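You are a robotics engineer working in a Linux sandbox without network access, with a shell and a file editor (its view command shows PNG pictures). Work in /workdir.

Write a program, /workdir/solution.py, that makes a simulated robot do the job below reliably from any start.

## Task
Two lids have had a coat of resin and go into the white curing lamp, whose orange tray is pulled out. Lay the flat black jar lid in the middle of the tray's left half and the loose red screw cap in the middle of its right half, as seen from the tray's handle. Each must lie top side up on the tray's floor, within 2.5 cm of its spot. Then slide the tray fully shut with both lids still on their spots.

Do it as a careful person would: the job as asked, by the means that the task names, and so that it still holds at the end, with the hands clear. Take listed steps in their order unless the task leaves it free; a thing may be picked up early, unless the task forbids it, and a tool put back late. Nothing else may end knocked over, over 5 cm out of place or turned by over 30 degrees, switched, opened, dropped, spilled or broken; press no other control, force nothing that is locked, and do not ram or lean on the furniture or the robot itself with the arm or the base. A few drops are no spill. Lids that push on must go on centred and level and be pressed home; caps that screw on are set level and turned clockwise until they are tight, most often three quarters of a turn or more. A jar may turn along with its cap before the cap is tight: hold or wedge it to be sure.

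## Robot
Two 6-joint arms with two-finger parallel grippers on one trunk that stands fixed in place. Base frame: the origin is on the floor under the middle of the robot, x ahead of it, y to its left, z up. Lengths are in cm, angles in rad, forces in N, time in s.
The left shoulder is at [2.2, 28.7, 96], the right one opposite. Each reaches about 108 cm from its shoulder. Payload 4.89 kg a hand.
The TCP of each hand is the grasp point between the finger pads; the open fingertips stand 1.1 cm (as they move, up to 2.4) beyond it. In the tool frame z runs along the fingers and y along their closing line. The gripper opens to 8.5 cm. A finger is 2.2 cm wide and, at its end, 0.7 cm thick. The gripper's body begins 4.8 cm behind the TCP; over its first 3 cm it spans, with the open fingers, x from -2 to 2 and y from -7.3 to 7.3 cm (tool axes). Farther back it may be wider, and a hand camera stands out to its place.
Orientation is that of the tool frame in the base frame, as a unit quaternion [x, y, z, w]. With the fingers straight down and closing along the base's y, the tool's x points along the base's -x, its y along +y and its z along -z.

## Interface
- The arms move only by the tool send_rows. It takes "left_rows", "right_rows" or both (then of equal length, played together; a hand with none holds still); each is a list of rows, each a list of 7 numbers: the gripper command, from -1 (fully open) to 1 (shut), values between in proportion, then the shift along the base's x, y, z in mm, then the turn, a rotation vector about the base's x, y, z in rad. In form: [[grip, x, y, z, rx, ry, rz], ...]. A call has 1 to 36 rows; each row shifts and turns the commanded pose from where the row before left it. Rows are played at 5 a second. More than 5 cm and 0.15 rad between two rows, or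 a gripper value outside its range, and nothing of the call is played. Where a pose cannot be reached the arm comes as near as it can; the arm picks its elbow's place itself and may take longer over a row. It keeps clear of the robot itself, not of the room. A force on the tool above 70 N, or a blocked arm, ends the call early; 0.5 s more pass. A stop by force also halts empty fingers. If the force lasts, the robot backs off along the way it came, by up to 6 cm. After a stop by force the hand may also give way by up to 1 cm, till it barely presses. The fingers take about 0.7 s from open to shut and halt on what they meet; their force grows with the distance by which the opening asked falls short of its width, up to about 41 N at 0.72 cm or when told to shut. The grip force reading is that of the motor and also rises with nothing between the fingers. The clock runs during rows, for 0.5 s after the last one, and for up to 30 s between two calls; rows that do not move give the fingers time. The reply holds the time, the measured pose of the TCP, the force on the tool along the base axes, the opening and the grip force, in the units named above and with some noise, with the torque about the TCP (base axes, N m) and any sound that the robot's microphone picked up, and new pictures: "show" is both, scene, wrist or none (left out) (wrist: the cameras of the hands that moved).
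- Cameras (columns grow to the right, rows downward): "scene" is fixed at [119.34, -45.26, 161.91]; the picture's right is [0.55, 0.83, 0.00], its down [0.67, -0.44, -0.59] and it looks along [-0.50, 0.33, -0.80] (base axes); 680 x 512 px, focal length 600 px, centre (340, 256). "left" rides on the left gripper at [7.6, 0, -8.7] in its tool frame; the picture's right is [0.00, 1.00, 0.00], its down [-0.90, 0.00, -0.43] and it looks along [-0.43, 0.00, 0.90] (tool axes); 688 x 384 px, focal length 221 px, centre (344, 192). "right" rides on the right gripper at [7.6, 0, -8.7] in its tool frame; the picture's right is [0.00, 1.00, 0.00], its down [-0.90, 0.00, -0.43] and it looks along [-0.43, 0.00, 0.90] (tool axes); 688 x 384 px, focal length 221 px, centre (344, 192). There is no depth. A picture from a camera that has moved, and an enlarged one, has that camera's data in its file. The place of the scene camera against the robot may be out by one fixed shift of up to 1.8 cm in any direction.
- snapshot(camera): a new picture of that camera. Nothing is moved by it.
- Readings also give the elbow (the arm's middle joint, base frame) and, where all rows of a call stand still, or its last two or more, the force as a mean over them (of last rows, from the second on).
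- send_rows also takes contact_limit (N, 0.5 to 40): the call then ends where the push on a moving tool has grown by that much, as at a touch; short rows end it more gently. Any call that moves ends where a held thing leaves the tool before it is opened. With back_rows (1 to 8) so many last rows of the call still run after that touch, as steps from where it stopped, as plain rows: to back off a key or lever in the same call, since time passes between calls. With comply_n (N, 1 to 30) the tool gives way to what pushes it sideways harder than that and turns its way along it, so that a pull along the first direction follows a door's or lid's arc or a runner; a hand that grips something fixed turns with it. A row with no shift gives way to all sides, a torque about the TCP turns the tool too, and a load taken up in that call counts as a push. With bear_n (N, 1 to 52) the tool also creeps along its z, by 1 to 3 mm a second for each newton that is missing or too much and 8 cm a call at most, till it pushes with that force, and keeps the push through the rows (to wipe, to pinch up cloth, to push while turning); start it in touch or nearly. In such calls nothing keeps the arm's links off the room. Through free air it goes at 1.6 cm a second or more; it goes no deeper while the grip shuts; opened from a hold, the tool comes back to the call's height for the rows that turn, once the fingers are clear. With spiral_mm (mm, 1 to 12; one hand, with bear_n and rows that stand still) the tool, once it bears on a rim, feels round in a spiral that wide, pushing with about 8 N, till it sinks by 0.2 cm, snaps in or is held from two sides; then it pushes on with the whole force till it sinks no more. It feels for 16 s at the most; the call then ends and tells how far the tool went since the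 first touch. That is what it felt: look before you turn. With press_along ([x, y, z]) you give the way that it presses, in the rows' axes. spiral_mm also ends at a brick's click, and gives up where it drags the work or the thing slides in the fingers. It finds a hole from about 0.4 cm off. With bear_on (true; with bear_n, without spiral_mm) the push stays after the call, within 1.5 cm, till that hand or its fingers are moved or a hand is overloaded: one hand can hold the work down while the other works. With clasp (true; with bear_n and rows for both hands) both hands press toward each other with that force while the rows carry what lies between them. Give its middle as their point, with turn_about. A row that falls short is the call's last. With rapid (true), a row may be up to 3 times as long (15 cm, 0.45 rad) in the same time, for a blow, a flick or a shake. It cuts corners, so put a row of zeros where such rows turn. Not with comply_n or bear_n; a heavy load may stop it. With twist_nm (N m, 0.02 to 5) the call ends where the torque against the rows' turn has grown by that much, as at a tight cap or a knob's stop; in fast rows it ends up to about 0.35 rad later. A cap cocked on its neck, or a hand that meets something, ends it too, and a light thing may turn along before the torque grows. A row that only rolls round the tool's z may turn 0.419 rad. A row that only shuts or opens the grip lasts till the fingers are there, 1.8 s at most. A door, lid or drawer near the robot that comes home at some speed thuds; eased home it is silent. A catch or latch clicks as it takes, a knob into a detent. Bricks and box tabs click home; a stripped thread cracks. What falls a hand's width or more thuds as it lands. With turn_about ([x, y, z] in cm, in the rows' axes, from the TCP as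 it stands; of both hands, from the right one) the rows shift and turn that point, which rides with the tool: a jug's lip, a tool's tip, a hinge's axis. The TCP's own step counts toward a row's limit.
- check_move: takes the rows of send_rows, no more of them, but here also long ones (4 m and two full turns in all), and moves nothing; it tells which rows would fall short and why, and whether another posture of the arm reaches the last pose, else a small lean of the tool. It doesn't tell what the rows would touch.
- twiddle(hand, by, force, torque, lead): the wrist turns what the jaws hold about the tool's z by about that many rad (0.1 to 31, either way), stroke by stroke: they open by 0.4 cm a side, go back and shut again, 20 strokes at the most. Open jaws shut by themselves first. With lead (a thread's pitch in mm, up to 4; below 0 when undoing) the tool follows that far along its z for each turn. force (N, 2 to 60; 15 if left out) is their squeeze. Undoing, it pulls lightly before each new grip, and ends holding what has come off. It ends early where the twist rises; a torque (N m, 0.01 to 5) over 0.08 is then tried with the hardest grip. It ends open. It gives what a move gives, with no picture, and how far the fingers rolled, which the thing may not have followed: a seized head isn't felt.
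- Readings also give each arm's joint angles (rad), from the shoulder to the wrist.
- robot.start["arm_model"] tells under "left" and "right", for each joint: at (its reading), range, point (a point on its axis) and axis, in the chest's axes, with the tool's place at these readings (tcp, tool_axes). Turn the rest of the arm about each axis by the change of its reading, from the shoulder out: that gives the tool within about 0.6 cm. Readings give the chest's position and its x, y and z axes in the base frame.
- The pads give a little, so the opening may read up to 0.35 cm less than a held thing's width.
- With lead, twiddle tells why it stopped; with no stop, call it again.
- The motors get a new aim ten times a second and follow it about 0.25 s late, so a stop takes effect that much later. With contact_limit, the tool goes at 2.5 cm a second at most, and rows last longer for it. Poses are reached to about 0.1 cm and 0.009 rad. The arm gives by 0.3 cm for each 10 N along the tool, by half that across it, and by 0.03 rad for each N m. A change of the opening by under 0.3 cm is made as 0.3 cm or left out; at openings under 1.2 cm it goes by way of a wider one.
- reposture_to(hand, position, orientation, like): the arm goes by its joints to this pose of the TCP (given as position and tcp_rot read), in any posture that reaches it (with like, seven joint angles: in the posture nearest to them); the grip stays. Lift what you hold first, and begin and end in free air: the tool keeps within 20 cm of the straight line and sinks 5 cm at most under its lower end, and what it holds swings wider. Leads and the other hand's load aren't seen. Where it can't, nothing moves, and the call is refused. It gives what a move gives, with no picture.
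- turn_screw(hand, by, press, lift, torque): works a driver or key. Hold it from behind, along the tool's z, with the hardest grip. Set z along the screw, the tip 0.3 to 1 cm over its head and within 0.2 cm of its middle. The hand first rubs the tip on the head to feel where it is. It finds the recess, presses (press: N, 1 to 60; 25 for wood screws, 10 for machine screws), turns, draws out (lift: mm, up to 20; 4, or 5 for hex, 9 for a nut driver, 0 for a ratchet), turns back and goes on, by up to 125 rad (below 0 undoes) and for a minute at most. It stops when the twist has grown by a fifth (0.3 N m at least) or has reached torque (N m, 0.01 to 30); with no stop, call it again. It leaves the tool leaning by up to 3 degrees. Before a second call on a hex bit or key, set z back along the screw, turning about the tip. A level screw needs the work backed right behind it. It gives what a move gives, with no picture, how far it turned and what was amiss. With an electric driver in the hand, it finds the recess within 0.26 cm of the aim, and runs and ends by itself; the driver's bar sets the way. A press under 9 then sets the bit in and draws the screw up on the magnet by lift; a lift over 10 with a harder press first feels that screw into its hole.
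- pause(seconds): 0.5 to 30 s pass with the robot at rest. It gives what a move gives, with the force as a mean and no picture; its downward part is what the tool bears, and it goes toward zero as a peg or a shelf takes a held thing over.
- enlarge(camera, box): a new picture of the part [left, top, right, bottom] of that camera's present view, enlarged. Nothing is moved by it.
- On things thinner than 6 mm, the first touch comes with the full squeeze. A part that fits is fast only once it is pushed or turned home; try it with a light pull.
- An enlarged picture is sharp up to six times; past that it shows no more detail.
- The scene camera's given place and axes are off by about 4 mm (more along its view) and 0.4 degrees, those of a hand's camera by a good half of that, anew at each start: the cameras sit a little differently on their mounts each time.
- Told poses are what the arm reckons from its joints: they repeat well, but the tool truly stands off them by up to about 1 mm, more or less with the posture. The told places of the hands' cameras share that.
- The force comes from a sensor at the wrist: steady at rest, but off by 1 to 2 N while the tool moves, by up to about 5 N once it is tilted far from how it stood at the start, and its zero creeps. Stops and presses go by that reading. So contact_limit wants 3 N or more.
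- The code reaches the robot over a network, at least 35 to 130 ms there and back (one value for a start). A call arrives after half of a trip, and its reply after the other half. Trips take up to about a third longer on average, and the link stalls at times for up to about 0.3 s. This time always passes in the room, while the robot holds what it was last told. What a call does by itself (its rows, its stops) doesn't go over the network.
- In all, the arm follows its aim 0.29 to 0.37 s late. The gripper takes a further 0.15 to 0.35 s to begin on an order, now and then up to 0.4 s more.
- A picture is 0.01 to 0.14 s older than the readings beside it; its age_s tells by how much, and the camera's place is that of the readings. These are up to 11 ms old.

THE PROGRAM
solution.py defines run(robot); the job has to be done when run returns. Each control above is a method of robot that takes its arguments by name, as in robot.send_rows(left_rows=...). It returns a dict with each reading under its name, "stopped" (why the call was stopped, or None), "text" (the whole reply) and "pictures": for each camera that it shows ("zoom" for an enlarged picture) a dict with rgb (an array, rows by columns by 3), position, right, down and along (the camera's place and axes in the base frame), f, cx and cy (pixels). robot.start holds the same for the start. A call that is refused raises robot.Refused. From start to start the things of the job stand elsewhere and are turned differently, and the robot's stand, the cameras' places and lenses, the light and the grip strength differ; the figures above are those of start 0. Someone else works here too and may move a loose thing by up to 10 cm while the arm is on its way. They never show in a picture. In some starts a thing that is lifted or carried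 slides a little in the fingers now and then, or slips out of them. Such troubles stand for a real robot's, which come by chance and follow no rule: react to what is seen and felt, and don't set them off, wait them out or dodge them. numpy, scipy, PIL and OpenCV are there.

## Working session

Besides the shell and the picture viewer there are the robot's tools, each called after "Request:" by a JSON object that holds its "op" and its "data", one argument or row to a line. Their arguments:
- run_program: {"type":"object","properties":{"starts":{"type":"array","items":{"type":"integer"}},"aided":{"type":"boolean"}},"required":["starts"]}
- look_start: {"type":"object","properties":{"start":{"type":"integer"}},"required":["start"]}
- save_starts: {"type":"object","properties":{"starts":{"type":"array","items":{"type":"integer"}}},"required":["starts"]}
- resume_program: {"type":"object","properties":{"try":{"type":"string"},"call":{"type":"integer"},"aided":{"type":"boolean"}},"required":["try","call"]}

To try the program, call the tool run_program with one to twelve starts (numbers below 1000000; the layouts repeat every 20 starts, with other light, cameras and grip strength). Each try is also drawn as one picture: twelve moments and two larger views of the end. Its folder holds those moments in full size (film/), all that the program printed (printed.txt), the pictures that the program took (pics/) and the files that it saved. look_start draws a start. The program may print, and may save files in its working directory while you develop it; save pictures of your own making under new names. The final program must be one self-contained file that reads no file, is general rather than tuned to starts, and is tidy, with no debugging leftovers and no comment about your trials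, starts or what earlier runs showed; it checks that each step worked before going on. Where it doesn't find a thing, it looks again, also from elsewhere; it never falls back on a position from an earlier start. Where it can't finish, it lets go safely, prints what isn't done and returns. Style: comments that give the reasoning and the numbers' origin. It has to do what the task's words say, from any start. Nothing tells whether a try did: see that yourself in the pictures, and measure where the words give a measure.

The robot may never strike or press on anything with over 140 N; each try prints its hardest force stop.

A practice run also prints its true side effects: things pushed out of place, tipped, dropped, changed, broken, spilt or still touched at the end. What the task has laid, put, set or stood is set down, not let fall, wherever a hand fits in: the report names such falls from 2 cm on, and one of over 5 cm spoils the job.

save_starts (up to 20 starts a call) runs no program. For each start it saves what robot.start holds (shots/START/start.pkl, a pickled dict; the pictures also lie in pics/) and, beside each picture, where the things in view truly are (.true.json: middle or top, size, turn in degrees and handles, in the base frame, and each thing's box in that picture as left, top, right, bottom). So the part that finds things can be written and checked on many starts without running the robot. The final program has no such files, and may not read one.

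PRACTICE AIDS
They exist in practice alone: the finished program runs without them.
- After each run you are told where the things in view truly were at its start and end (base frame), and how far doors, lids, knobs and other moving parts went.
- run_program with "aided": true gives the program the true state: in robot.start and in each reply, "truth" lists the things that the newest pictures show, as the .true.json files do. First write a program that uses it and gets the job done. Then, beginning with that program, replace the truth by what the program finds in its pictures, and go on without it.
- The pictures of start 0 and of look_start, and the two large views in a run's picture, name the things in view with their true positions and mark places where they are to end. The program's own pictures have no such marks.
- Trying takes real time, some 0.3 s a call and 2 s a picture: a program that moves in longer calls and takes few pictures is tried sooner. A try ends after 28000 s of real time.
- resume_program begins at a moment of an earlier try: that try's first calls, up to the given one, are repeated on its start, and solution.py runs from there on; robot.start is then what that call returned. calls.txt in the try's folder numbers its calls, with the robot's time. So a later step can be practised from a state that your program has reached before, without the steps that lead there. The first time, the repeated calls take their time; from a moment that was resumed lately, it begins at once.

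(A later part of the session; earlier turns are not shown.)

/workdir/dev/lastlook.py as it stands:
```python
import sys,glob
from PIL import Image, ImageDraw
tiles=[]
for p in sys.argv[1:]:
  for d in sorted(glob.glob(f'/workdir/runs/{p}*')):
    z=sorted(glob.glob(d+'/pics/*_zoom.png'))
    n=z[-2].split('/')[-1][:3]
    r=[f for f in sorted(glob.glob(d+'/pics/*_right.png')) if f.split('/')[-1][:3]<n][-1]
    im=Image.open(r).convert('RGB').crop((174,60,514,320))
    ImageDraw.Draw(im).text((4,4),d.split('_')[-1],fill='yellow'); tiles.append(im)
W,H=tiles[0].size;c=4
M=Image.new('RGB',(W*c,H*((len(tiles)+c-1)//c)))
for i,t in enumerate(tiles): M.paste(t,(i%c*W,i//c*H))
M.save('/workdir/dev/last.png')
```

Request:
{"op": "run_program", "data": {
  "starts": [201,202,203,206,207,208,209,210,4213,77780,500002,999999]
}}

```text
start 201: the program ran to its end; ended at 100 s after 58 calls; force stops 0; side effects: none; picture: runs/019_start201/film.png
truly, at the start (base frame, cm): jar lid middle [77.0, -10.0, 78.7], turned -90.0 degrees; curing lamp tray top [100.9, -17.0, 79.3], turned -90.0 degrees; resin canister cap middle [80.0, -24.0, 79.0], turned -90.0 degrees; curing lamp drawer middle [98.2, -17.0, 80.8], slid to 12.5 (shut 0.0, open 12.5); spray bottle middle [40.0, 13.0, 91.5], turned -70.0 degrees; sanding block middle [68.0, -30.0, 79.5], turned -10.0 degrees; wax tin middle [52.0, -2.0, 79.2], turned -90.0 degrees; resin coaster middle [68.0, -3.0, 78.4], turned -50.0 degrees; felt polishing pad middle [54.0, -14.0, 80.2], turned -90.0 degrees; dosing cup middle [44.0, 30.0, 82.1], turned -90.0 degrees; resin coaster middle [67.0, -16.0, 78.4], turned -10.0 degrees; cotton cloth middle [36.2, -24.2, 78.1], its own corners [[23.1, -12.5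, 78.1], [24.3, -36.4, 78.1], [48.5, -35.4, 78.1], [47.3, -11.5, 78.1]], 100% lying open; coaster mould middle [86.0, 25.0, 79.1], turned -90.0 degrees
truly, at the end (base frame, cm): jar lid middle [113.8, -13.1, 80.2], turned -90.0 degrees; curing lamp tray top [113.4, -17.0, 79.3], turned -90.0 degrees; resin canister cap middle [113.9, -20.9, 80.5], turned -90.0 degrees; curing lamp drawer middle [110.7, -17.0, 80.8], slid to -0.0 (shut 0.0, open 12.5); start key middle [111.0, -21.5, 87.5], slid to -0.0 (shut 0.0, open 0.2); spirit level middle [102.0, -2.0, 80.0], turned -2.0 degrees; resin coaster middle [67.0, -16.0, 78.4], turned -10.0 degrees; sanding block middle [68.0, -30.0, 79.5], turned -10.0 degrees; curing lamp middle [115.0, -17.0, 82.7], turned -90.0 degrees; resin coaster middle [68.0, -3.0, 78.4], turned -50.0 degrees; latex glove middle [56.9, 57.8, 84.6]; latex glove middle [56.0, 60.6, 85.3]; glove box middle [57.3, 56.9, 81.3], turned -84.0 degrees; dosing cup middle [44.0, 30.0, 82.1], turned -90.0 degrees; felt polishing pad middle [54.0, -14.0, 80.2], turned -90.0 degrees; spray bottle middle [40.0, 13.0, 91.5], turned -70.0 degrees
truly, parts that move: curing lamp drawer slides from 0 (shut) to 125 (open) mm: 125 at the start, -0 to 125 on the way, -0 at the end; start key slides from 0 (shut) to 2 (open) mm: -0 at the start, -0 to -0 on the way, -0 at the end
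Done: both lids lie on their spots and the tray is shut.

start 202: the program ran to its end; ended at 102 s after 58 calls; force stops 0; side effects: none; picture: runs/019_start202/film.png
truly, at the start (base frame, cm): jar lid middle [77.0, -5.0, 78.7], turned -90.0 degrees; curing lamp tray top [100.9, -12.0, 79.3], turned -90.0 degrees; resin canister cap middle [80.0, -19.0, 79.0], turned -90.0 degrees; curing lamp drawer middle [98.2, -12.0, 80.8], slid to 12.5 (shut 0.0, open 12.5); spray bottle middle [40.0, 18.0, 91.5], turned -70.0 degrees; wax tin middle [52.0, 3.0, 79.2], turned -90.0 degrees; resin coaster middle [68.0, 2.0, 78.4], turned -50.0 degrees; sanding block middle [68.0, -25.0, 79.5], turned -10.0 degrees; felt polishing pad middle [54.0, -9.0, 80.2], turned -90.0 degrees; dosing cup middle [44.0, 35.0, 82.1], turned -90.0 degrees; resin coaster middle [67.0, -11.0, 78.4], turned -10.0 degrees; coaster mould middle [86.0, 30.0, 79.1], turned -90.0 degrees; cotton cloth middle [36.2, -19.2, 78.1], its own corners [[23.1, -7.5, 78.1], [24.3, -31.4, 78.1], [48.5, -30.4, 78.1], [47.3, -6.5, 78.1]], 100% lying open; stirring stick middle [32.0, 4.0, 78.1], turned -87.0 degrees; stirring stick middle [28.5, 4.0, 78.1], turned -91.0 degrees; sponge middle [30.0, 33.0, 79.6]
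truly, at the end (base frame, cm): jar lid middle [113.9, -8.0, 80.2], turned -90.0 degrees; resin canister cap middle [113.9, -15.9, 80.5], turned -90.0 degrees; curing lamp drawer middle [110.7, -12.0, 80.8], slid to -0.0 (shut 0.0, open 12.5); start key middle [111.0, -16.5, 87.5], slid to -0.0 (shut 0.0, open 0.2); spirit level middle [102.0, 3.0, 80.0], turned -2.0 degrees; resin coaster middle [67.0, -11.0, 78.4], turned -10.0 degrees; curing lamp middle [115.0, -12.0, 82.7], turned -90.0 degrees; sanding block middle [68.0, -25.0, 79.5], turned -10.0 degrees; resin coaster middle [68.0, 2.0, 78.4], turned -50.0 degrees; latex glove middle [56.9, 62.8, 84.6]; dosing cup middle [44.0, 35.0, 82.1], turned -90.0 degrees; latex glove middle [56.0, 65.6, 85.3]; glove box middle [57.3, 61.9, 81.3], turned -84.0 degrees; felt polishing pad middle [54.0, -9.0, 80.2], turned -90.0 degrees; spray bottle middle [40.0, 18.0, 91.5], turned -70.0 degrees; coaster mould middle [86.0, 30.0, 79.1], turned -90.0 degrees
truly, parts that move: curing lamp drawer slides from 0 (shut) to 125 (open) mm: 125 at the start, -0 to 125 on the way, -0 at the end; start key slides from 0 (shut) to 2 (open) mm: -0 at the start, -0 to -0 on the way, -0 at the end
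Done: both lids lie on their spots and the tray is shut.

start 203: the program ran to its end; ended at 97 s after 58 calls; force stops 0; side effects: none; picture: runs/019_start203/film.png
truly, at the start (base frame, cm): jar lid middle [77.0, -5.0, 78.7], turned -90.0 degrees; curing lamp tray top [100.9, -12.0, 79.3], turned -90.0 degrees; resin canister cap middle [80.0, -19.0, 79.0], turned -90.0 degrees; curing lamp drawer middle [98.2, -12.0, 80.8], slid to 12.5 (shut 0.0, open 12.5); spray bottle middle [40.0, 18.0, 91.5], turned -70.0 degrees; wax tin middle [52.0, 3.0, 79.2], turned -90.0 degrees; dosing cup middle [44.0, 35.0, 82.1], turned -90.0 degrees; resin coaster middle [68.0, 2.0, 78.4], turned -50.0 degrees; sanding block middle [68.0, -25.0, 79.5], turned -10.0 degrees; stirring stick middle [32.0, 4.0, 78.1], turned -87.0 degrees; felt polishing pad middle [54.0, -9.0, 80.2], turned -90.0 degrees; stirring stick middle [28.5, 4.0, 78.1], turned -91.0 degrees; cotton cloth middle [36.2, -19.2, 78.1], its own corners [[23.1, -7.5, 78.1], [24.3, -31.4, 78.1], [48.5, -30.4, 78.1], [47.3, -6.5, 78.1]], 100% lying open; resin coaster middle [67.0, -11.0, 78.4], turned -10.0 degrees; stirring stick middle [25.0, 4.0, 78.1], turned -95.0 degrees; coaster mould middle [86.0, 30.0, 79.1], turned -90.0 degrees
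truly, at the end (base frame, cm): jar lid middle [114.0, -8.0, 80.2], turned -90.0 degrees; resin canister cap middle [113.9, -15.8, 80.5], turned -90.0 degrees; curing lamp drawer middle [110.7, -12.0, 80.8], slid to -0.0 (shut 0.0, open 12.5); start key middle [111.0, -16.5, 87.5], slid to -0.0 (shut 0.0, open 0.2); spirit level middle [102.0, 3.0, 80.0], turned -2.0 degrees; resin coaster middle [67.0, -11.0, 78.4], turned -10.0 degrees; sanding block middle [68.0, -25.0, 79.5], turned -10.0 degrees; curing lamp middle [115.0, -12.0, 82.7], turned -90.0 degrees; resin coaster middle [68.0, 2.0, 78.4], turned -50.0 degrees; dosing cup middle [44.0, 35.0, 82.1], turned -90.0 degrees; latex glove middle [56.9, 62.8, 84.6]; latex glove middle [55.9, 65.6, 85.3]; spray bottle middle [40.0, 18.0, 91.5], turned -70.0 degrees; glove box middle [57.3, 61.9, 81.3], turned -84.0 degrees; felt polishing pad middle [54.0, -9.0, 80.2], turned -90.0 degrees; wax tin middle [52.0, 3.0, 79.2], turned -90.0 degrees
truly, parts that move: curing lamp drawer slides from 0 (shut) to 125 (open) mm: 125 at the start, -0 to 125 on the way, -0 at the end; start key slides from 0 (shut) to 2 (open) mm: -0 at the start, -0 to -0 on the way, -0 at the end
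Done: both lids lie on their spots and the tray is shut.

start 206: the program ran to its end; ended at 101 s after 58 calls; force stops 0; side effects: none; picture: runs/019_start206/film.png
truly, at the start (base frame, cm): jar lid middle [77.0, -5.0, 78.7], turned -90.0 degrees; curing lamp tray top [100.9, -12.0, 79.3], turned -90.0 degrees; resin canister cap middle [80.0, -19.0, 79.0], turned -90.0 degrees; curing lamp drawer middle [98.2, -12.0, 80.8], slid to 12.5 (shut 0.0, open 12.5); spray bottle middle [40.0, 18.0, 91.5], turned -70.0 degrees; sanding block middle [68.0, -25.0, 79.5], turned -10.0 degrees; wax tin middle [52.0, 3.0, 79.2], turned -90.0 degrees; resin coaster middle [68.0, 2.0, 78.4], turned -50.0 degrees; dosing cup middle [44.0, 35.0, 82.1], turned -90.0 degrees; coaster mould middle [86.0, 30.0, 79.1], turned -90.0 degrees; felt polishing pad middle [54.0, -9.0, 80.2], turned -90.0 degrees; resin coaster middle [67.0, -11.0, 78.4], turned -10.0 degrees; cotton cloth middle [36.2, -19.2, 78.1], its own corners [[23.1, -7.5, 78.1], [24.3, -31.4, 78.1], [48.5, -30.4, 78.1], [47.3, -6.5, 78.1]], 100% lying open; stirring stick middle [32.0, 4.0, 78.1], turned -87.0 degrees
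truly, at the end (base frame, cm): jar lid middle [113.9, -8.1, 80.2], turned -90.0 degrees; resin canister cap middle [113.9, -15.9, 80.5], turned -90.0 degrees; curing lamp drawer middle [110.7, -12.0, 80.8], slid to -0.0 (shut 0.0, open 12.5); start key middle [111.0, -16.5, 87.5], slid to -0.0 (shut 0.0, open 0.2); spirit level middle [102.0, 3.0, 80.0], turned -2.0 degrees; resin coaster middle [67.0, -11.0, 78.4], turned -10.0 degrees; curing lamp middle [115.0, -12.0, 82.7], turned -90.0 degrees; sanding block middle [68.0, -25.0, 79.5], turned -10.0 degrees; resin coaster middle [68.0, 2.0, 78.4], turned -50.0 degrees; latex glove middle [56.9, 62.8, 84.6]; dosing cup middle [44.0, 35.0, 82.1], turned -90.0 degrees; latex glove middle [56.0, 65.6, 85.3]; glove box middle [57.3, 61.9, 81.3], turned -84.0 degrees; felt polishing pad middle [54.0, -9.0, 80.2], turned -90.0 degrees; spray bottle middle [40.0, 18.0, 91.5], turned -70.0 degrees; coaster mould middle [86.0, 30.0, 79.1], turned -90.0 degrees
truly, parts that move: curing lamp drawer slides from 0 (shut) to 125 (open) mm: 125 at the start, -0 to 125 on the way, -0 at the end; start key slides from 0 (shut) to 2 (open) mm: -0 at the start, -0 to -0 on the way, -0 at the end
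Done: both lids lie on their spots and the tray is shut.

start 207: the program ran to its end; ended at 101 s after 58 calls; force stops 0; side effects: none; picture: runs/019_start207/film.png
truly, at the start (base frame, cm): jar lid middle [77.0, -5.0, 78.7], turned -90.0 degrees; curing lamp tray top [100.9, -12.0, 79.3], turned -90.0 degrees; resin canister cap middle [80.0, -19.0, 79.0], turned -90.0 degrees; curing lamp drawer middle [98.2, -12.0, 80.8], slid to 12.5 (shut 0.0, open 12.5); resin coaster middle [68.0, 2.0, 78.4], turned -50.0 degrees; sanding block middle [68.0, -25.0, 79.5], turned -10.0 degrees; wax tin middle [52.0, 3.0, 79.2], turned -90.0 degrees; spray bottle trigger middle [38.7, 21.4, 100.5], turned to -0.0 degrees (shut 0.0, open 20.0); spray bottle middle [40.0, 18.0, 91.5], turned -70.0 degrees; felt polishing pad middle [54.0, -9.0, 80.2], turned -90.0 degrees; resin coaster middle [67.0, -11.0, 78.4], turned -10.0 degrees; dosing cup middle [44.0, 35.0, 82.1], turned -90.0 degrees; coaster mould middle [86.0, 30.0, 79.1], turned -90.0 degrees; stirring stick middle [32.0, 4.0, 78.1], turned -87.0 degrees; cotton cloth middle [36.2, -19.2, 78.1], its own corners [[23.1, -7.5, 78.1], [24.3, -31.4, 78.1], [48.5, -30.4, 78.1], [47.3, -6.5, 78.1]], 100% lying open; stirring stick middle [28.5, 4.0, 78.1], turned -91.0 degrees
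truly, at the end (base frame, cm): jar lid middle [113.9, -8.0, 80.2], turned -90.0 degrees; resin canister cap middle [113.8, -15.8, 80.5], turned -75.0 degrees; curing lamp drawer middle [110.7, -12.0, 80.8], slid to -0.0 (shut 0.0, open 12.5); start key middle [111.0, -16.5, 87.5], slid to -0.0 (shut 0.0, open 0.2); spirit level middle [102.0, 3.0, 80.0], turned -2.0 degrees; resin coaster middle [67.0, -11.0, 78.4], turned -10.0 degrees; curing lamp middle [115.0, -12.0, 82.7], turned -90.0 degrees; sanding block middle [68.0, -25.0, 79.5], turned -10.0 degrees; resin coaster middle [68.0, 2.0, 78.4], turned -50.0 degrees; latex glove middle [56.9, 62.8, 84.6]; dosing cup middle [44.0, 35.0, 82.1], turned -90.0 degrees; latex glove middle [55.9, 65.6, 85.3]; glove box middle [57.3, 61.9, 81.3], turned -84.0 degrees; felt polishing pad middle [54.0, -9.0, 80.2], turned -90.0 degrees; spray bottle middle [40.0, 18.0, 91.5], turned -70.0 degrees; coaster mould middle [86.0, 30.0, 79.1], turned -90.0 degrees
truly, parts that move: curing lamp drawer slides from 0 (shut) to 125 (open) mm: 125 at the start, -0 to 125 on the way, -0 at the end; spray bottle trigger turns from 0 (shut) to 20 (open) degrees: -0 at the start, -0 to -0 on the way, -0 at the end; start key slides from 0 (shut) to 2 (open) mm: -0 at the start, -0 to -0 on the way, -0 at the end
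Done: both lids lie on their spots and the tray is shut.

start 208: the program ran to its end; ended at 101 s after 58 calls; force stops 0; side effects: none; picture: runs/019_start208/film.png
truly, at the start (base frame, cm): jar lid middle [77.0, -5.0, 78.7], turned -90.0 degrees; curing lamp tray top [100.9, -12.0, 79.3], turned -90.0 degrees; resin canister cap middle [80.0, -19.0, 79.0], turned -90.0 degrees; curing lamp drawer middle [98.2, -12.0, 80.8], slid to 12.5 (shut 0.0, open 12.5); spray bottle middle [40.0, 18.0, 91.5], turned -70.0 degrees; dosing cup middle [44.0, 35.0, 82.1], turned -90.0 degrees; wax tin middle [52.0, 3.0, 79.2], turned -90.0 degrees; sanding block middle [68.0, -25.0, 79.5], turned -10.0 degrees; resin coaster middle [68.0, 2.0, 78.4], turned -50.0 degrees; cotton cloth middle [36.2, -19.2, 78.1], its own corners [[23.1, -7.5, 78.1], [24.3, -31.4, 78.1], [48.5, -30.4, 78.1], [47.3, -6.5, 78.1]], 100% lying open; stirring stick middle [32.0, 4.0, 78.1], turned -87.0 degrees; felt polishing pad middle [54.0, -9.0, 80.2], turned -90.0 degrees; stirring stick middle [28.5, 4.0, 78.1], turned -91.0 degrees; resin coaster middle [67.0, -11.0, 78.4], turned -10.0 degrees; coaster mould middle [86.0, 30.0, 79.1], turned -90.0 degrees
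truly, at the end (base frame, cm): jar lid middle [113.7, -8.1, 80.2], turned -94.0 degrees; resin canister cap middle [113.8, -15.9, 80.5], turned -90.0 degrees; curing lamp drawer middle [110.7, -12.0, 80.8], slid to -0.0 (shut 0.0, open 12.5); start key middle [111.0, -16.5, 87.5], slid to -0.0 (shut 0.0, open 0.2); spirit level middle [102.0, 3.0, 80.0], turned -2.0 degrees; resin coaster middle [67.0, -11.0, 78.4], turned -10.0 degrees; curing lamp middle [115.0, -12.0, 82.7], turned -90.0 degrees; sanding block middle [68.0, -25.0, 79.5], turned -10.0 degrees; resin coaster middle [68.0, 2.0, 78.4], turned -50.0 degrees; dosing cup middle [44.0, 35.0, 82.1], turned -90.0 degrees; latex glove middle [56.9, 62.8, 84.6]; latex glove middle [56.0, 65.6, 85.3]; spray bottle middle [40.0, 18.0, 91.5], turned -70.0 degrees; glove box middle [57.3, 61.9, 81.3], turned -84.0 degrees; felt polishing pad middle [54.0, -9.0, 80.2], turned -90.0 degrees; wax tin middle [52.0, 3.0, 79.2], turned -90.0 degrees
truly, parts that move: curing lamp drawer slides from 0 (shut) to 125 (open) mm: 125 at the start, -0 to 125 on the way, -0 at the end; start key slides from 0 (shut) to 2 (open) mm: -0 at the start, -0 to -0 on the way, -0 at the end
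Done: both lids lie on their spots and the tray is shut.

start 209: the program ran to its end; ended at 102 s after 58 calls; force stops 0; side effects: none; picture: runs/019_start209/film.png
truly, at the start (base frame, cm): jar lid middle [77.0, -5.0, 78.7], turned -90.0 degrees; curing lamp tray top [100.9, -12.0, 79.3], turned -90.0 degrees; resin canister cap middle [80.0, -19.0, 79.0], turned -90.0 degrees; curing lamp drawer middle [98.2, -12.0, 80.8], slid to 12.5 (shut 0.0, open 12.5); spray bottle trigger middle [38.8, 21.4, 100.5], turned to -0.0 degrees (shut 0.0, open 20.0); spray bottle middle [40.0, 18.0, 91.5], turned -70.0 degrees; sanding block middle [68.0, -25.0, 79.5], turned -10.0 degrees; felt polishing pad middle [54.0, -9.0, 80.2], turned -90.0 degrees; wax tin middle [52.0, 3.0, 79.2], turned -90.0 degrees; cotton cloth middle [36.2, -19.2, 78.1], its own corners [[23.1, -7.5, 78.1], [24.3, -31.4, 78.1], [48.5, -30.4, 78.1], [47.3, -6.5, 78.1]], 100% lying open; resin coaster middle [67.0, -11.0, 78.4], turned -10.0 degrees; resin coaster middle [68.0, 2.0, 78.4], turned -50.0 degrees; dosing cup middle [44.0, 35.0, 82.1], turned -90.0 degrees; stirring stick middle [32.0, 4.0, 78.1], turned -87.0 degrees; stirring stick middle [28.5, 4.0, 78.1], turned -91.0 degrees; sponge middle [30.0, 33.0, 79.6]
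truly, at the end (base frame, cm): jar lid middle [114.0, -8.0, 80.2], turned -90.0 degrees; curing lamp tray top [113.4, -12.0, 79.3], turned -90.0 degrees; resin canister cap middle [113.7, -15.8, 80.5], turned -82.0 degrees; curing lamp drawer middle [110.7, -12.0, 80.8], slid to -0.0 (shut 0.0, open 12.5); start key middle [111.0, -16.5, 87.5], slid to -0.0 (shut 0.0, open 0.2); spirit level middle [102.0, 3.0, 80.0], turned -2.0 degrees; spray bottle trigger middle [38.8, 21.4, 100.5], turned to -0.0 degrees (shut 0.0, open 20.0); resin coaster middle [67.0, -11.0, 78.4], turned -10.0 degrees; curing lamp middle [115.0, -12.0, 82.7], turned -90.0 degrees; sanding block middle [68.0, -25.0, 79.5], turned -10.0 degrees; resin coaster middle [68.0, 2.0, 78.4], turned -50.0 degrees; dosing cup middle [44.0, 35.0, 82.1], turned -90.0 degrees; latex glove middle [56.9, 62.8, 84.6]; latex glove middle [56.0, 65.6, 85.3]; glove box middle [57.3, 61.9, 81.3], turned -84.0 degrees; spray bottle middle [40.0, 18.0, 91.5], turned -70.0 degrees
truly, parts that move: curing lamp drawer slides from 0 (shut) to 125 (open) mm: 125 at the start, -0 to 125 on the way, -0 at the end; spray bottle trigger turns from 0 (shut) to 20 (open) degrees: -0 at the start, -0 to -0 on the way, -0 at the end; start key slides from 0 (shut) to 2 (open) mm: -0 at the start, -0 to -0 on the way, -0 at the end
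Done: both lids lie on their spots and the tray is shut.

start 210: the program ran to its end; ended at 101 s after 58 calls; force stops 0; side effects: none; picture: runs/019_start210/film.png
truly, at the start (base frame, cm): jar lid middle [77.0, -5.0, 78.7], turned -90.0 degrees; curing lamp tray top [100.9, -12.0, 79.3], turned -90.0 degrees; resin canister cap middle [80.0, -19.0, 79.0], turned -90.0 degrees; curing lamp drawer middle [98.2, -12.0, 80.8], slid to 12.5 (shut 0.0, open 12.5); spray bottle middle [40.0, 18.0, 91.5], turned -70.0 degrees; wax tin middle [52.0, 3.0, 79.2], turned -90.0 degrees; resin coaster middle [68.0, 2.0, 78.4], turned -50.0 degrees; sanding block middle [68.0, -25.0, 79.5], turned -10.0 degrees; dosing cup middle [44.0, 35.0, 82.1], turned -90.0 degrees; felt polishing pad middle [54.0, -9.0, 80.2], turned -90.0 degrees; stirring stick middle [32.0, 4.0, 78.1], turned -87.0 degrees; stirring stick middle [28.5, 4.0, 78.1], turned -91.0 degrees; resin coaster middle [67.0, -11.0, 78.4], turned -10.0 degrees; sponge middle [30.0, 33.0, 79.6]; cotton cloth middle [36.2, -19.2, 78.1], its own corners [[23.1, -7.5, 78.1], [24.3, -31.4, 78.1], [48.5, -30.4, 78.1], [47.3, -6.5, 78.1]], 100% lying open; coaster mould middle [86.0, 30.0, 79.1], turned -90.0 degrees
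truly, at the end (base frame, cm): jar lid middle [114.0, -8.1, 80.2], turned -90.0 degrees; resin canister cap middle [113.8, -16.0, 80.5], turned -90.0 degrees; curing lamp drawer middle [110.7, -12.0, 80.8], slid to -0.0 (shut 0.0, open 12.5); start key middle [111.0, -16.5, 87.5], slid to -0.0 (shut 0.0, open 0.2); spirit level middle [102.0, 3.0, 80.0], turned -2.0 degrees; resin coaster middle [67.0, -11.0, 78.4], turned -10.0 degrees; sanding block middle [68.0, -25.0, 79.5], turned -10.0 degrees; curing lamp middle [115.0, -12.0, 82.7], turned -90.0 degrees; resin coaster middle [68.0, 2.0, 78.4], turned -50.0 degrees; dosing cup middle [44.0, 35.0, 82.1], turned -90.0 degrees; latex glove middle [56.9, 62.8, 84.6]; glove box middle [57.3, 61.9, 81.3], turned -84.0 degrees; spray bottle middle [40.0, 18.0, 91.5], turned -70.0 degrees; felt polishing pad middle [54.0, -9.0, 80.2], turned -90.0 degrees; sponge middle [30.0, 33.0, 79.6]; wax tin middle [52.0, 3.0, 79.2], turned -90.0 degrees
truly, parts that move: curing lamp drawer slides from 0 (shut) to 125 (open) mm: 125 at the start, -0 to 125 on the way, -0 at the end; start key slides from 0 (shut) to 2 (open) mm: -0 at the start, -0 to -0 on the way, -0 at the end
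Done: both lids lie on their spots and the tray is shut.

start 4213: the program ran to its end; ended at 98 s after 58 calls; force stops 0; side effects: none; picture: runs/019_start4213/film.png
truly, at the start (base frame, cm): jar lid middle [82.0, -10.0, 78.7], turned -90.0 degrees; curing lamp tray top [105.9, -17.0, 79.3], turned -90.0 degrees; resin canister cap middle [85.0, -24.0, 79.0], turned -90.0 degrees; curing lamp drawer middle [103.2, -17.0, 80.8], slid to 12.5 (shut 0.0, open 12.5); spray bottle trigger middle [43.7, 16.4, 100.5], turned to -0.0 degrees (shut 0.0, open 20.0); spray bottle middle [45.0, 13.0, 91.5], turned -70.0 degrees; wax tin middle [57.0, -2.0, 79.2], turned -90.0 degrees; resin coaster middle [73.0, -3.0, 78.4], turned -50.0 degrees; dosing cup middle [49.0, 30.0, 82.1], turned -90.0 degrees; sanding block middle [73.0, -30.0, 79.5], turned -10.0 degrees; felt polishing pad middle [59.0, -14.0, 80.2], turned -90.0 degrees; coaster mould middle [91.0, 25.0, 79.1], turned -90.0 degrees; cotton cloth middle [41.2, -24.2, 78.1], its own corners [[28.1, -12.5, 78.1], [29.3, -36.4, 78.1], [53.5, -35.4, 78.1], [52.3, -11.5, 78.1]], 100% lying open; resin coaster middle [72.0, -16.0, 78.4], turned -10.0 degrees; stirring stick middle [37.0, -1.0, 78.1], turned -87.0 degrees; sponge middle [35.0, 28.0, 79.6]
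truly, at the end (base frame, cm): jar lid middle [118.8, -13.1, 80.2], turned -90.0 degrees; resin canister cap middle [118.9, -21.0, 80.5], turned -90.0 degrees; curing lamp drawer middle [115.7, -17.0, 80.8], slid to -0.0 (shut 0.0, open 12.5); start key middle [116.0, -21.5, 87.5], slid to -0.0 (shut 0.0, open 0.2); spirit level middle [107.0, -2.0, 80.0], turned -2.0 degrees; resin coaster middle [72.0, -16.0, 78.4], turned -10.0 degrees; curing lamp middle [120.0, -17.0, 82.7], turned -90.0 degrees; sanding block middle [73.0, -30.0, 79.5], turned -10.0 degrees; resin coaster middle [73.0, -3.0, 78.4], turned -50.0 degrees; latex glove middle [61.9, 57.8, 84.6]; latex glove middle [60.9, 60.6, 85.3]; spray bottle trigger middle [43.7, 16.4, 100.5], turned to -0.0 degrees (shut 0.0, open 20.0); glove box middle [62.3, 56.9, 81.3], turned -84.0 degrees; dosing cup middle [49.0, 30.0, 82.1], turned -90.0 degrees; felt polishing pad middle [59.0, -14.0, 80.2], turned -90.0 degrees; spray bottle middle [45.0, 13.0, 91.5], turned -70.0 degrees
truly, parts that move: curing lamp drawer slides from 0 (shut) to 125 (open) mm: 125 at the start, -0 to 125 on the way, -0 at the end; spray bottle trigger turns from 0 (shut) to 20 (open) degrees: -0 at the start, -0 to -0 on the way, -0 at the end; start key slides from 0 (shut) to 2 (open) mm: -0 at the start, -0 to -0 on the way, -0 at the end
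Done: both lids lie on their spots and the tray is shut.

start 77780: the program ran to its end; ended at 102 s after 58 calls; force stops 0; side effects: none; picture: runs/019_start77780/film.png
truly, at the start (base frame, cm): jar lid middle [82.0, -10.0, 78.7], turned -90.0 degrees; curing lamp tray top [105.9, -17.0, 79.3], turned -90.0 degrees; resin canister cap middle [85.0, -24.0, 79.0], turned -90.0 degrees; curing lamp drawer middle [103.2, -17.0, 80.8], slid to 12.5 (shut 0.0, open 12.5); spray bottle middle [45.0, 13.0, 91.5], turned -70.0 degrees; sanding block middle [73.0, -30.0, 79.5], turned -10.0 degrees; dosing cup middle [49.0, 30.0, 82.1], turned -90.0 degrees; wax tin middle [57.0, -2.0, 79.2], turned -90.0 degrees; felt polishing pad middle [59.0, -14.0, 80.2], turned -90.0 degrees; resin coaster middle [72.0, -16.0, 78.4], turned -10.0 degrees; sponge middle [35.0, 28.0, 79.6]; stirring stick middle [37.0, -1.0, 78.1], turned -87.0 degrees; cotton cloth middle [41.2, -24.2, 78.1], its own corners [[28.1, -12.5, 78.1], [29.3, -36.4, 78.1], [53.5, -35.4, 78.1], [52.3, -11.5, 78.1]], 100% lying open; stirring stick middle [33.5, -1.0, 78.1], turned -91.0 degrees; resin coaster middle [73.0, -3.0, 78.4], turned -50.0 degrees; stirring stick middle [30.0, -1.0, 78.1], turned -95.0 degrees
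truly, at the end (base frame, cm): jar lid middle [118.9, -13.1, 80.2], turned -82.0 degrees; resin canister cap middle [118.8, -20.9, 80.5], turned -90.0 degrees; curing lamp drawer middle [115.7, -17.0, 80.8], slid to -0.0 (shut 0.0, open 12.5); start key middle [116.0, -21.5, 87.5], slid to -0.0 (shut 0.0, open 0.2); spirit level middle [107.0, -2.0, 80.0], turned -2.0 degrees; resin coaster middle [72.0, -16.0, 78.4], turned -10.0 degrees; curing lamp middle [120.0, -17.0, 82.7], turned -90.0 degrees; sanding block middle [73.0, -30.0, 79.5], turned -10.0 degrees; resin coaster middle [73.0, -3.0, 78.4], turned -50.0 degrees; latex glove middle [61.9, 57.8, 84.6]; dosing cup middle [49.0, 30.0, 82.1], turned -90.0 degrees; latex glove middle [61.0, 60.6, 85.3]; glove box middle [62.3, 56.9, 81.3], turned -84.0 degrees; felt polishing pad middle [59.0, -14.0, 80.2], turned -90.0 degrees; spray bottle middle [45.0, 13.0, 91.5], turned -70.0 degrees; sponge middle [35.0, 28.0, 79.6]
truly, parts that move: curing lamp drawer slides from 0 (shut) to 125 (open) mm: 125 at the start, -0 to 125 on the way, -0 at the end; start key slides from 0 (shut) to 2 (open) mm: -0 at the start, -0 to -0 on the way, -0 at the end
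Done: both lids lie on their spots and the tray is shut.

start 500002: the program ran to its end; ended at 101 s after 58 calls; force stops 0; side effects: none; picture: runs/019_start500002/film.png
truly, at the start (base frame, cm): jar lid middle [77.0, -5.0, 78.7], turned -90.0 degrees; curing lamp tray top [100.9, -12.0, 79.3], turned -90.0 degrees; resin canister cap middle [80.0, -19.0, 79.0], turned -90.0 degrees; curing lamp drawer middle [98.2, -12.0, 80.8], slid to 12.5 (shut 0.0, open 12.5); sanding block middle [68.0, -25.0, 79.5], turned -10.0 degrees; spray bottle middle [40.0, 18.0, 91.5], turned -70.0 degrees; resin coaster middle [68.0, 2.0, 78.4], turned -50.0 degrees; wax tin middle [52.0, 3.0, 79.2], turned -90.0 degrees; dosing cup middle [44.0, 35.0, 82.1], turned -90.0 degrees; resin coaster middle [67.0, -11.0, 78.4], turned -10.0 degrees; coaster mould middle [86.0, 30.0, 79.1], turned -90.0 degrees; felt polishing pad middle [54.0, -9.0, 80.2], turned -90.0 degrees; stirring stick middle [32.0, 4.0, 78.1], turned -87.0 degrees; cotton cloth middle [36.2, -19.2, 78.1], its own corners [[23.1, -7.5, 78.1], [24.3, -31.4, 78.1], [48.5, -30.4, 78.1], [47.3, -6.5, 78.1]], 100% lying open; stirring stick middle [28.5, 4.0, 78.1], turned -91.0 degrees; coaster mould middle [99.0, 29.0, 79.1], turned -90.0 degrees
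truly, at the end (base frame, cm): jar lid middle [113.8, -8.0, 80.2], turned -79.0 degrees; resin canister cap middle [113.9, -15.8, 80.5], turned -77.0 degrees; curing lamp drawer middle [110.7, -12.0, 80.8], slid to -0.0 (shut 0.0, open 12.5); start key middle [111.0, -16.5, 87.5], slid to -0.0 (shut 0.0, open 0.2); spirit level middle [102.0, 3.0, 80.0], turned -2.0 degrees; resin coaster middle [67.0, -11.0, 78.4], turned -10.0 degrees; curing lamp middle [115.0, -12.0, 82.7], turned -90.0 degrees; sanding block middle [68.0, -25.0, 79.5], turned -10.0 degrees; resin coaster middle [68.0, 2.0, 78.4], turned -50.0 degrees; latex glove middle [56.9, 62.8, 84.6]; dosing cup middle [44.0, 35.0, 82.1], turned -90.0 degrees; glove box middle [57.3, 61.9, 81.3], turned -84.0 degrees; felt polishing pad middle [54.0, -9.0, 80.2], turned -90.0 degrees; spray bottle middle [40.0, 18.0, 91.5], turned -70.0 degrees; coaster mould middle [86.0, 30.0, 79.1], turned -90.0 degrees; wax tin middle [52.0, 3.0, 79.2], turned -90.0 degrees
truly, parts that move: curing lamp drawer slides from 0 (shut) to 125 (open) mm: 125 at the start, -0 to 125 on the way, -0 at the end; start key slides from 0 (shut) to 2 (open) mm: -0 at the start, -0 to -0 on the way, -0 at the end
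Done: both lids lie on their spots and the tray is shut.

start 999999: the program ran to its end; ended at 100 s after 58 calls; force stops 0; side effects: none; picture: runs/019_start999999/film.png
truly, at the start (base frame, cm): jar lid middle [77.0, -5.0, 78.7], turned -90.0 degrees; curing lamp tray top [100.9, -12.0, 79.3], turned -90.0 degrees; resin canister cap middle [80.0, -19.0, 79.0], turned -90.0 degrees; curing lamp drawer middle [98.2, -12.0, 80.8], slid to 12.5 (shut 0.0, open 12.5); sanding block middle [68.0, -25.0, 79.5], turned -10.0 degrees; spray bottle middle [40.0, 18.0, 91.5], turned -70.0 degrees; coaster mould middle [86.0, 30.0, 79.1], turned -90.0 degrees; felt polishing pad middle [54.0, -9.0, 80.2], turned -90.0 degrees; resin coaster middle [68.0, 2.0, 78.4], turned -50.0 degrees; resin coaster middle [67.0, -11.0, 78.4], turned -10.0 degrees; cotton cloth middle [36.2, -19.2, 78.1], its own corners [[23.1, -7.5, 78.1], [24.3, -31.4, 78.1], [48.5, -30.4, 78.1], [47.3, -6.5, 78.1]], 100% lying open; wax tin middle [52.0, 3.0, 79.2], turned -90.0 degrees; coaster mould middle [99.0, 29.0, 79.1], turned -90.0 degrees
truly, at the end (base frame, cm): jar lid middle [113.8, -8.1, 80.2], turned -90.0 degrees; resin canister cap middle [113.9, -15.9, 80.5], turned -90.0 degrees; curing lamp drawer middle [110.7, -12.0, 80.8], slid to -0.0 (shut 0.0, open 12.5); start key middle [111.0, -16.5, 87.5], slid to -0.0 (shut 0.0, open 0.2); spirit level middle [102.0, 3.0, 80.0], turned -2.0 degrees; resin coaster middle [67.0, -11.0, 78.4], turned -10.0 degrees; sanding block middle [68.0, -25.0, 79.5], turned -10.0 degrees; curing lamp middle [115.0, -12.0, 82.7], turned -90.0 degrees; resin coaster middle [68.0, 2.0, 78.4], turned -50.0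 degrees; latex glove middle [56.9, 62.8, 84.6]; latex glove middle [56.0, 65.6, 85.3]; glove box middle [57.3, 61.9, 81.3], turned -84.0 degrees; felt polishing pad middle [54.0, -9.0, 80.2], turned -90.0 degrees; coaster mould middle [86.0, 30.0, 79.1], turned -90.0 degrees; wax tin middle [52.0, 3.0, 79.2], turned -90.0 degrees
truly, parts that move: curing lamp drawer slides from 0 (shut) to 125 (open) mm: 125 at the start, -0 to 125 on the way, -0 at the end; start key slides from 0 (shut) to 2 (open) mm: -0 at the start, -0 to -0 on the way, -0 at the end
Done: both lids lie on their spots and the tray is shut.
```

```bash
cd /workdir; python3 dev/lastlook.py 019
```

```text
(no output)
```

View /workdir/dev/last.png

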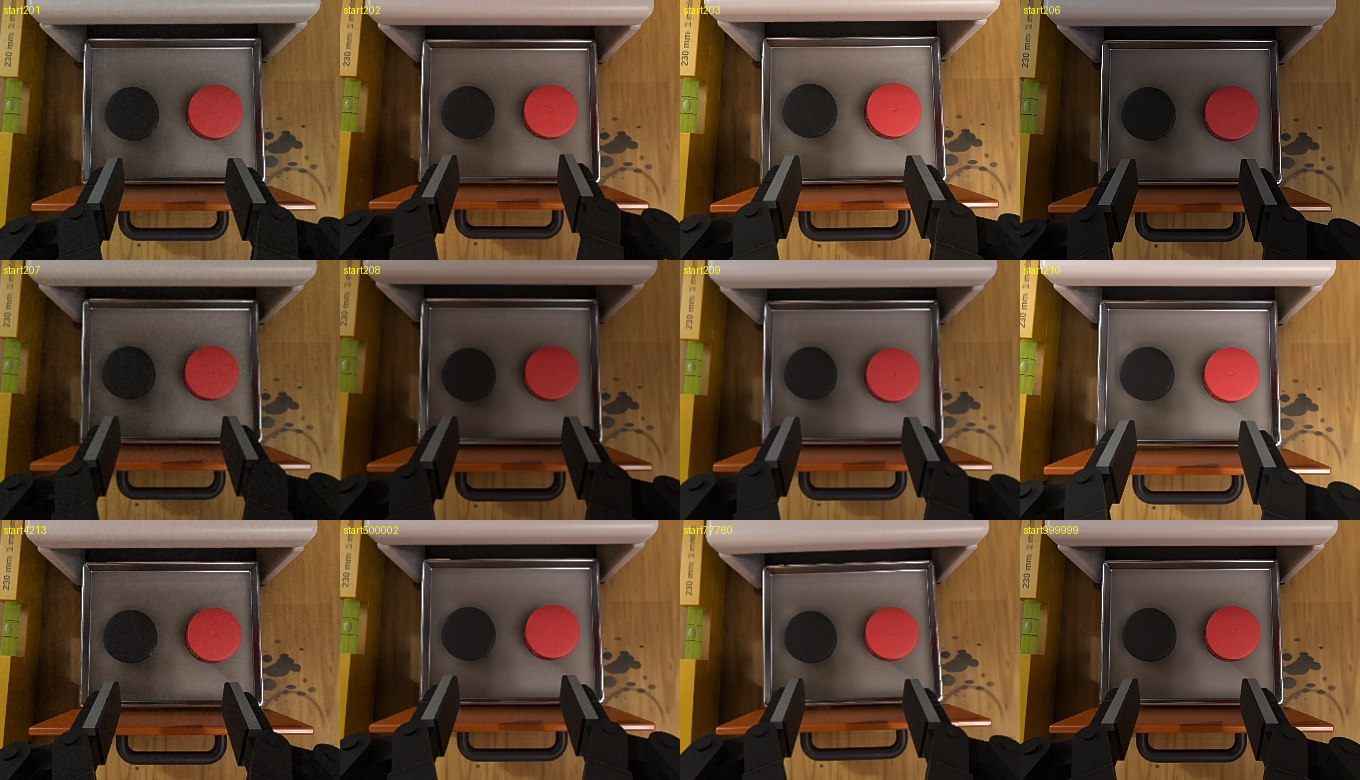

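```bash
cd /workdir; cmp solution.py runs/019_start201/solution.py && cmp solution.py runs/016_start100/solution.py && echo same; grep -n -i 'trial\|earlier\|debug\|truth\|note(\|DEV\| open(\|pickle\|print(' solution.py; grep -n '^import\|^from' solution.py; grep -il 'thud\|left the tool' runs/01[679]*/*.txt | wc -l
```

```text
same
864:        print("Done: both lids lie on their spots and the tray is shut.")
867:        print(f"Not done: {', '.join(undone + ['the tray is not shut'])} ({why}).")
12:from collections import namedtuple
13:from itertools import product
15:import cv2
16:import numpy as np
17:from scipy.ndimage import map_coordinates
18:from scipy.optimize import least_squares
19:from scipy.spatial.transform import Rotation
0
```

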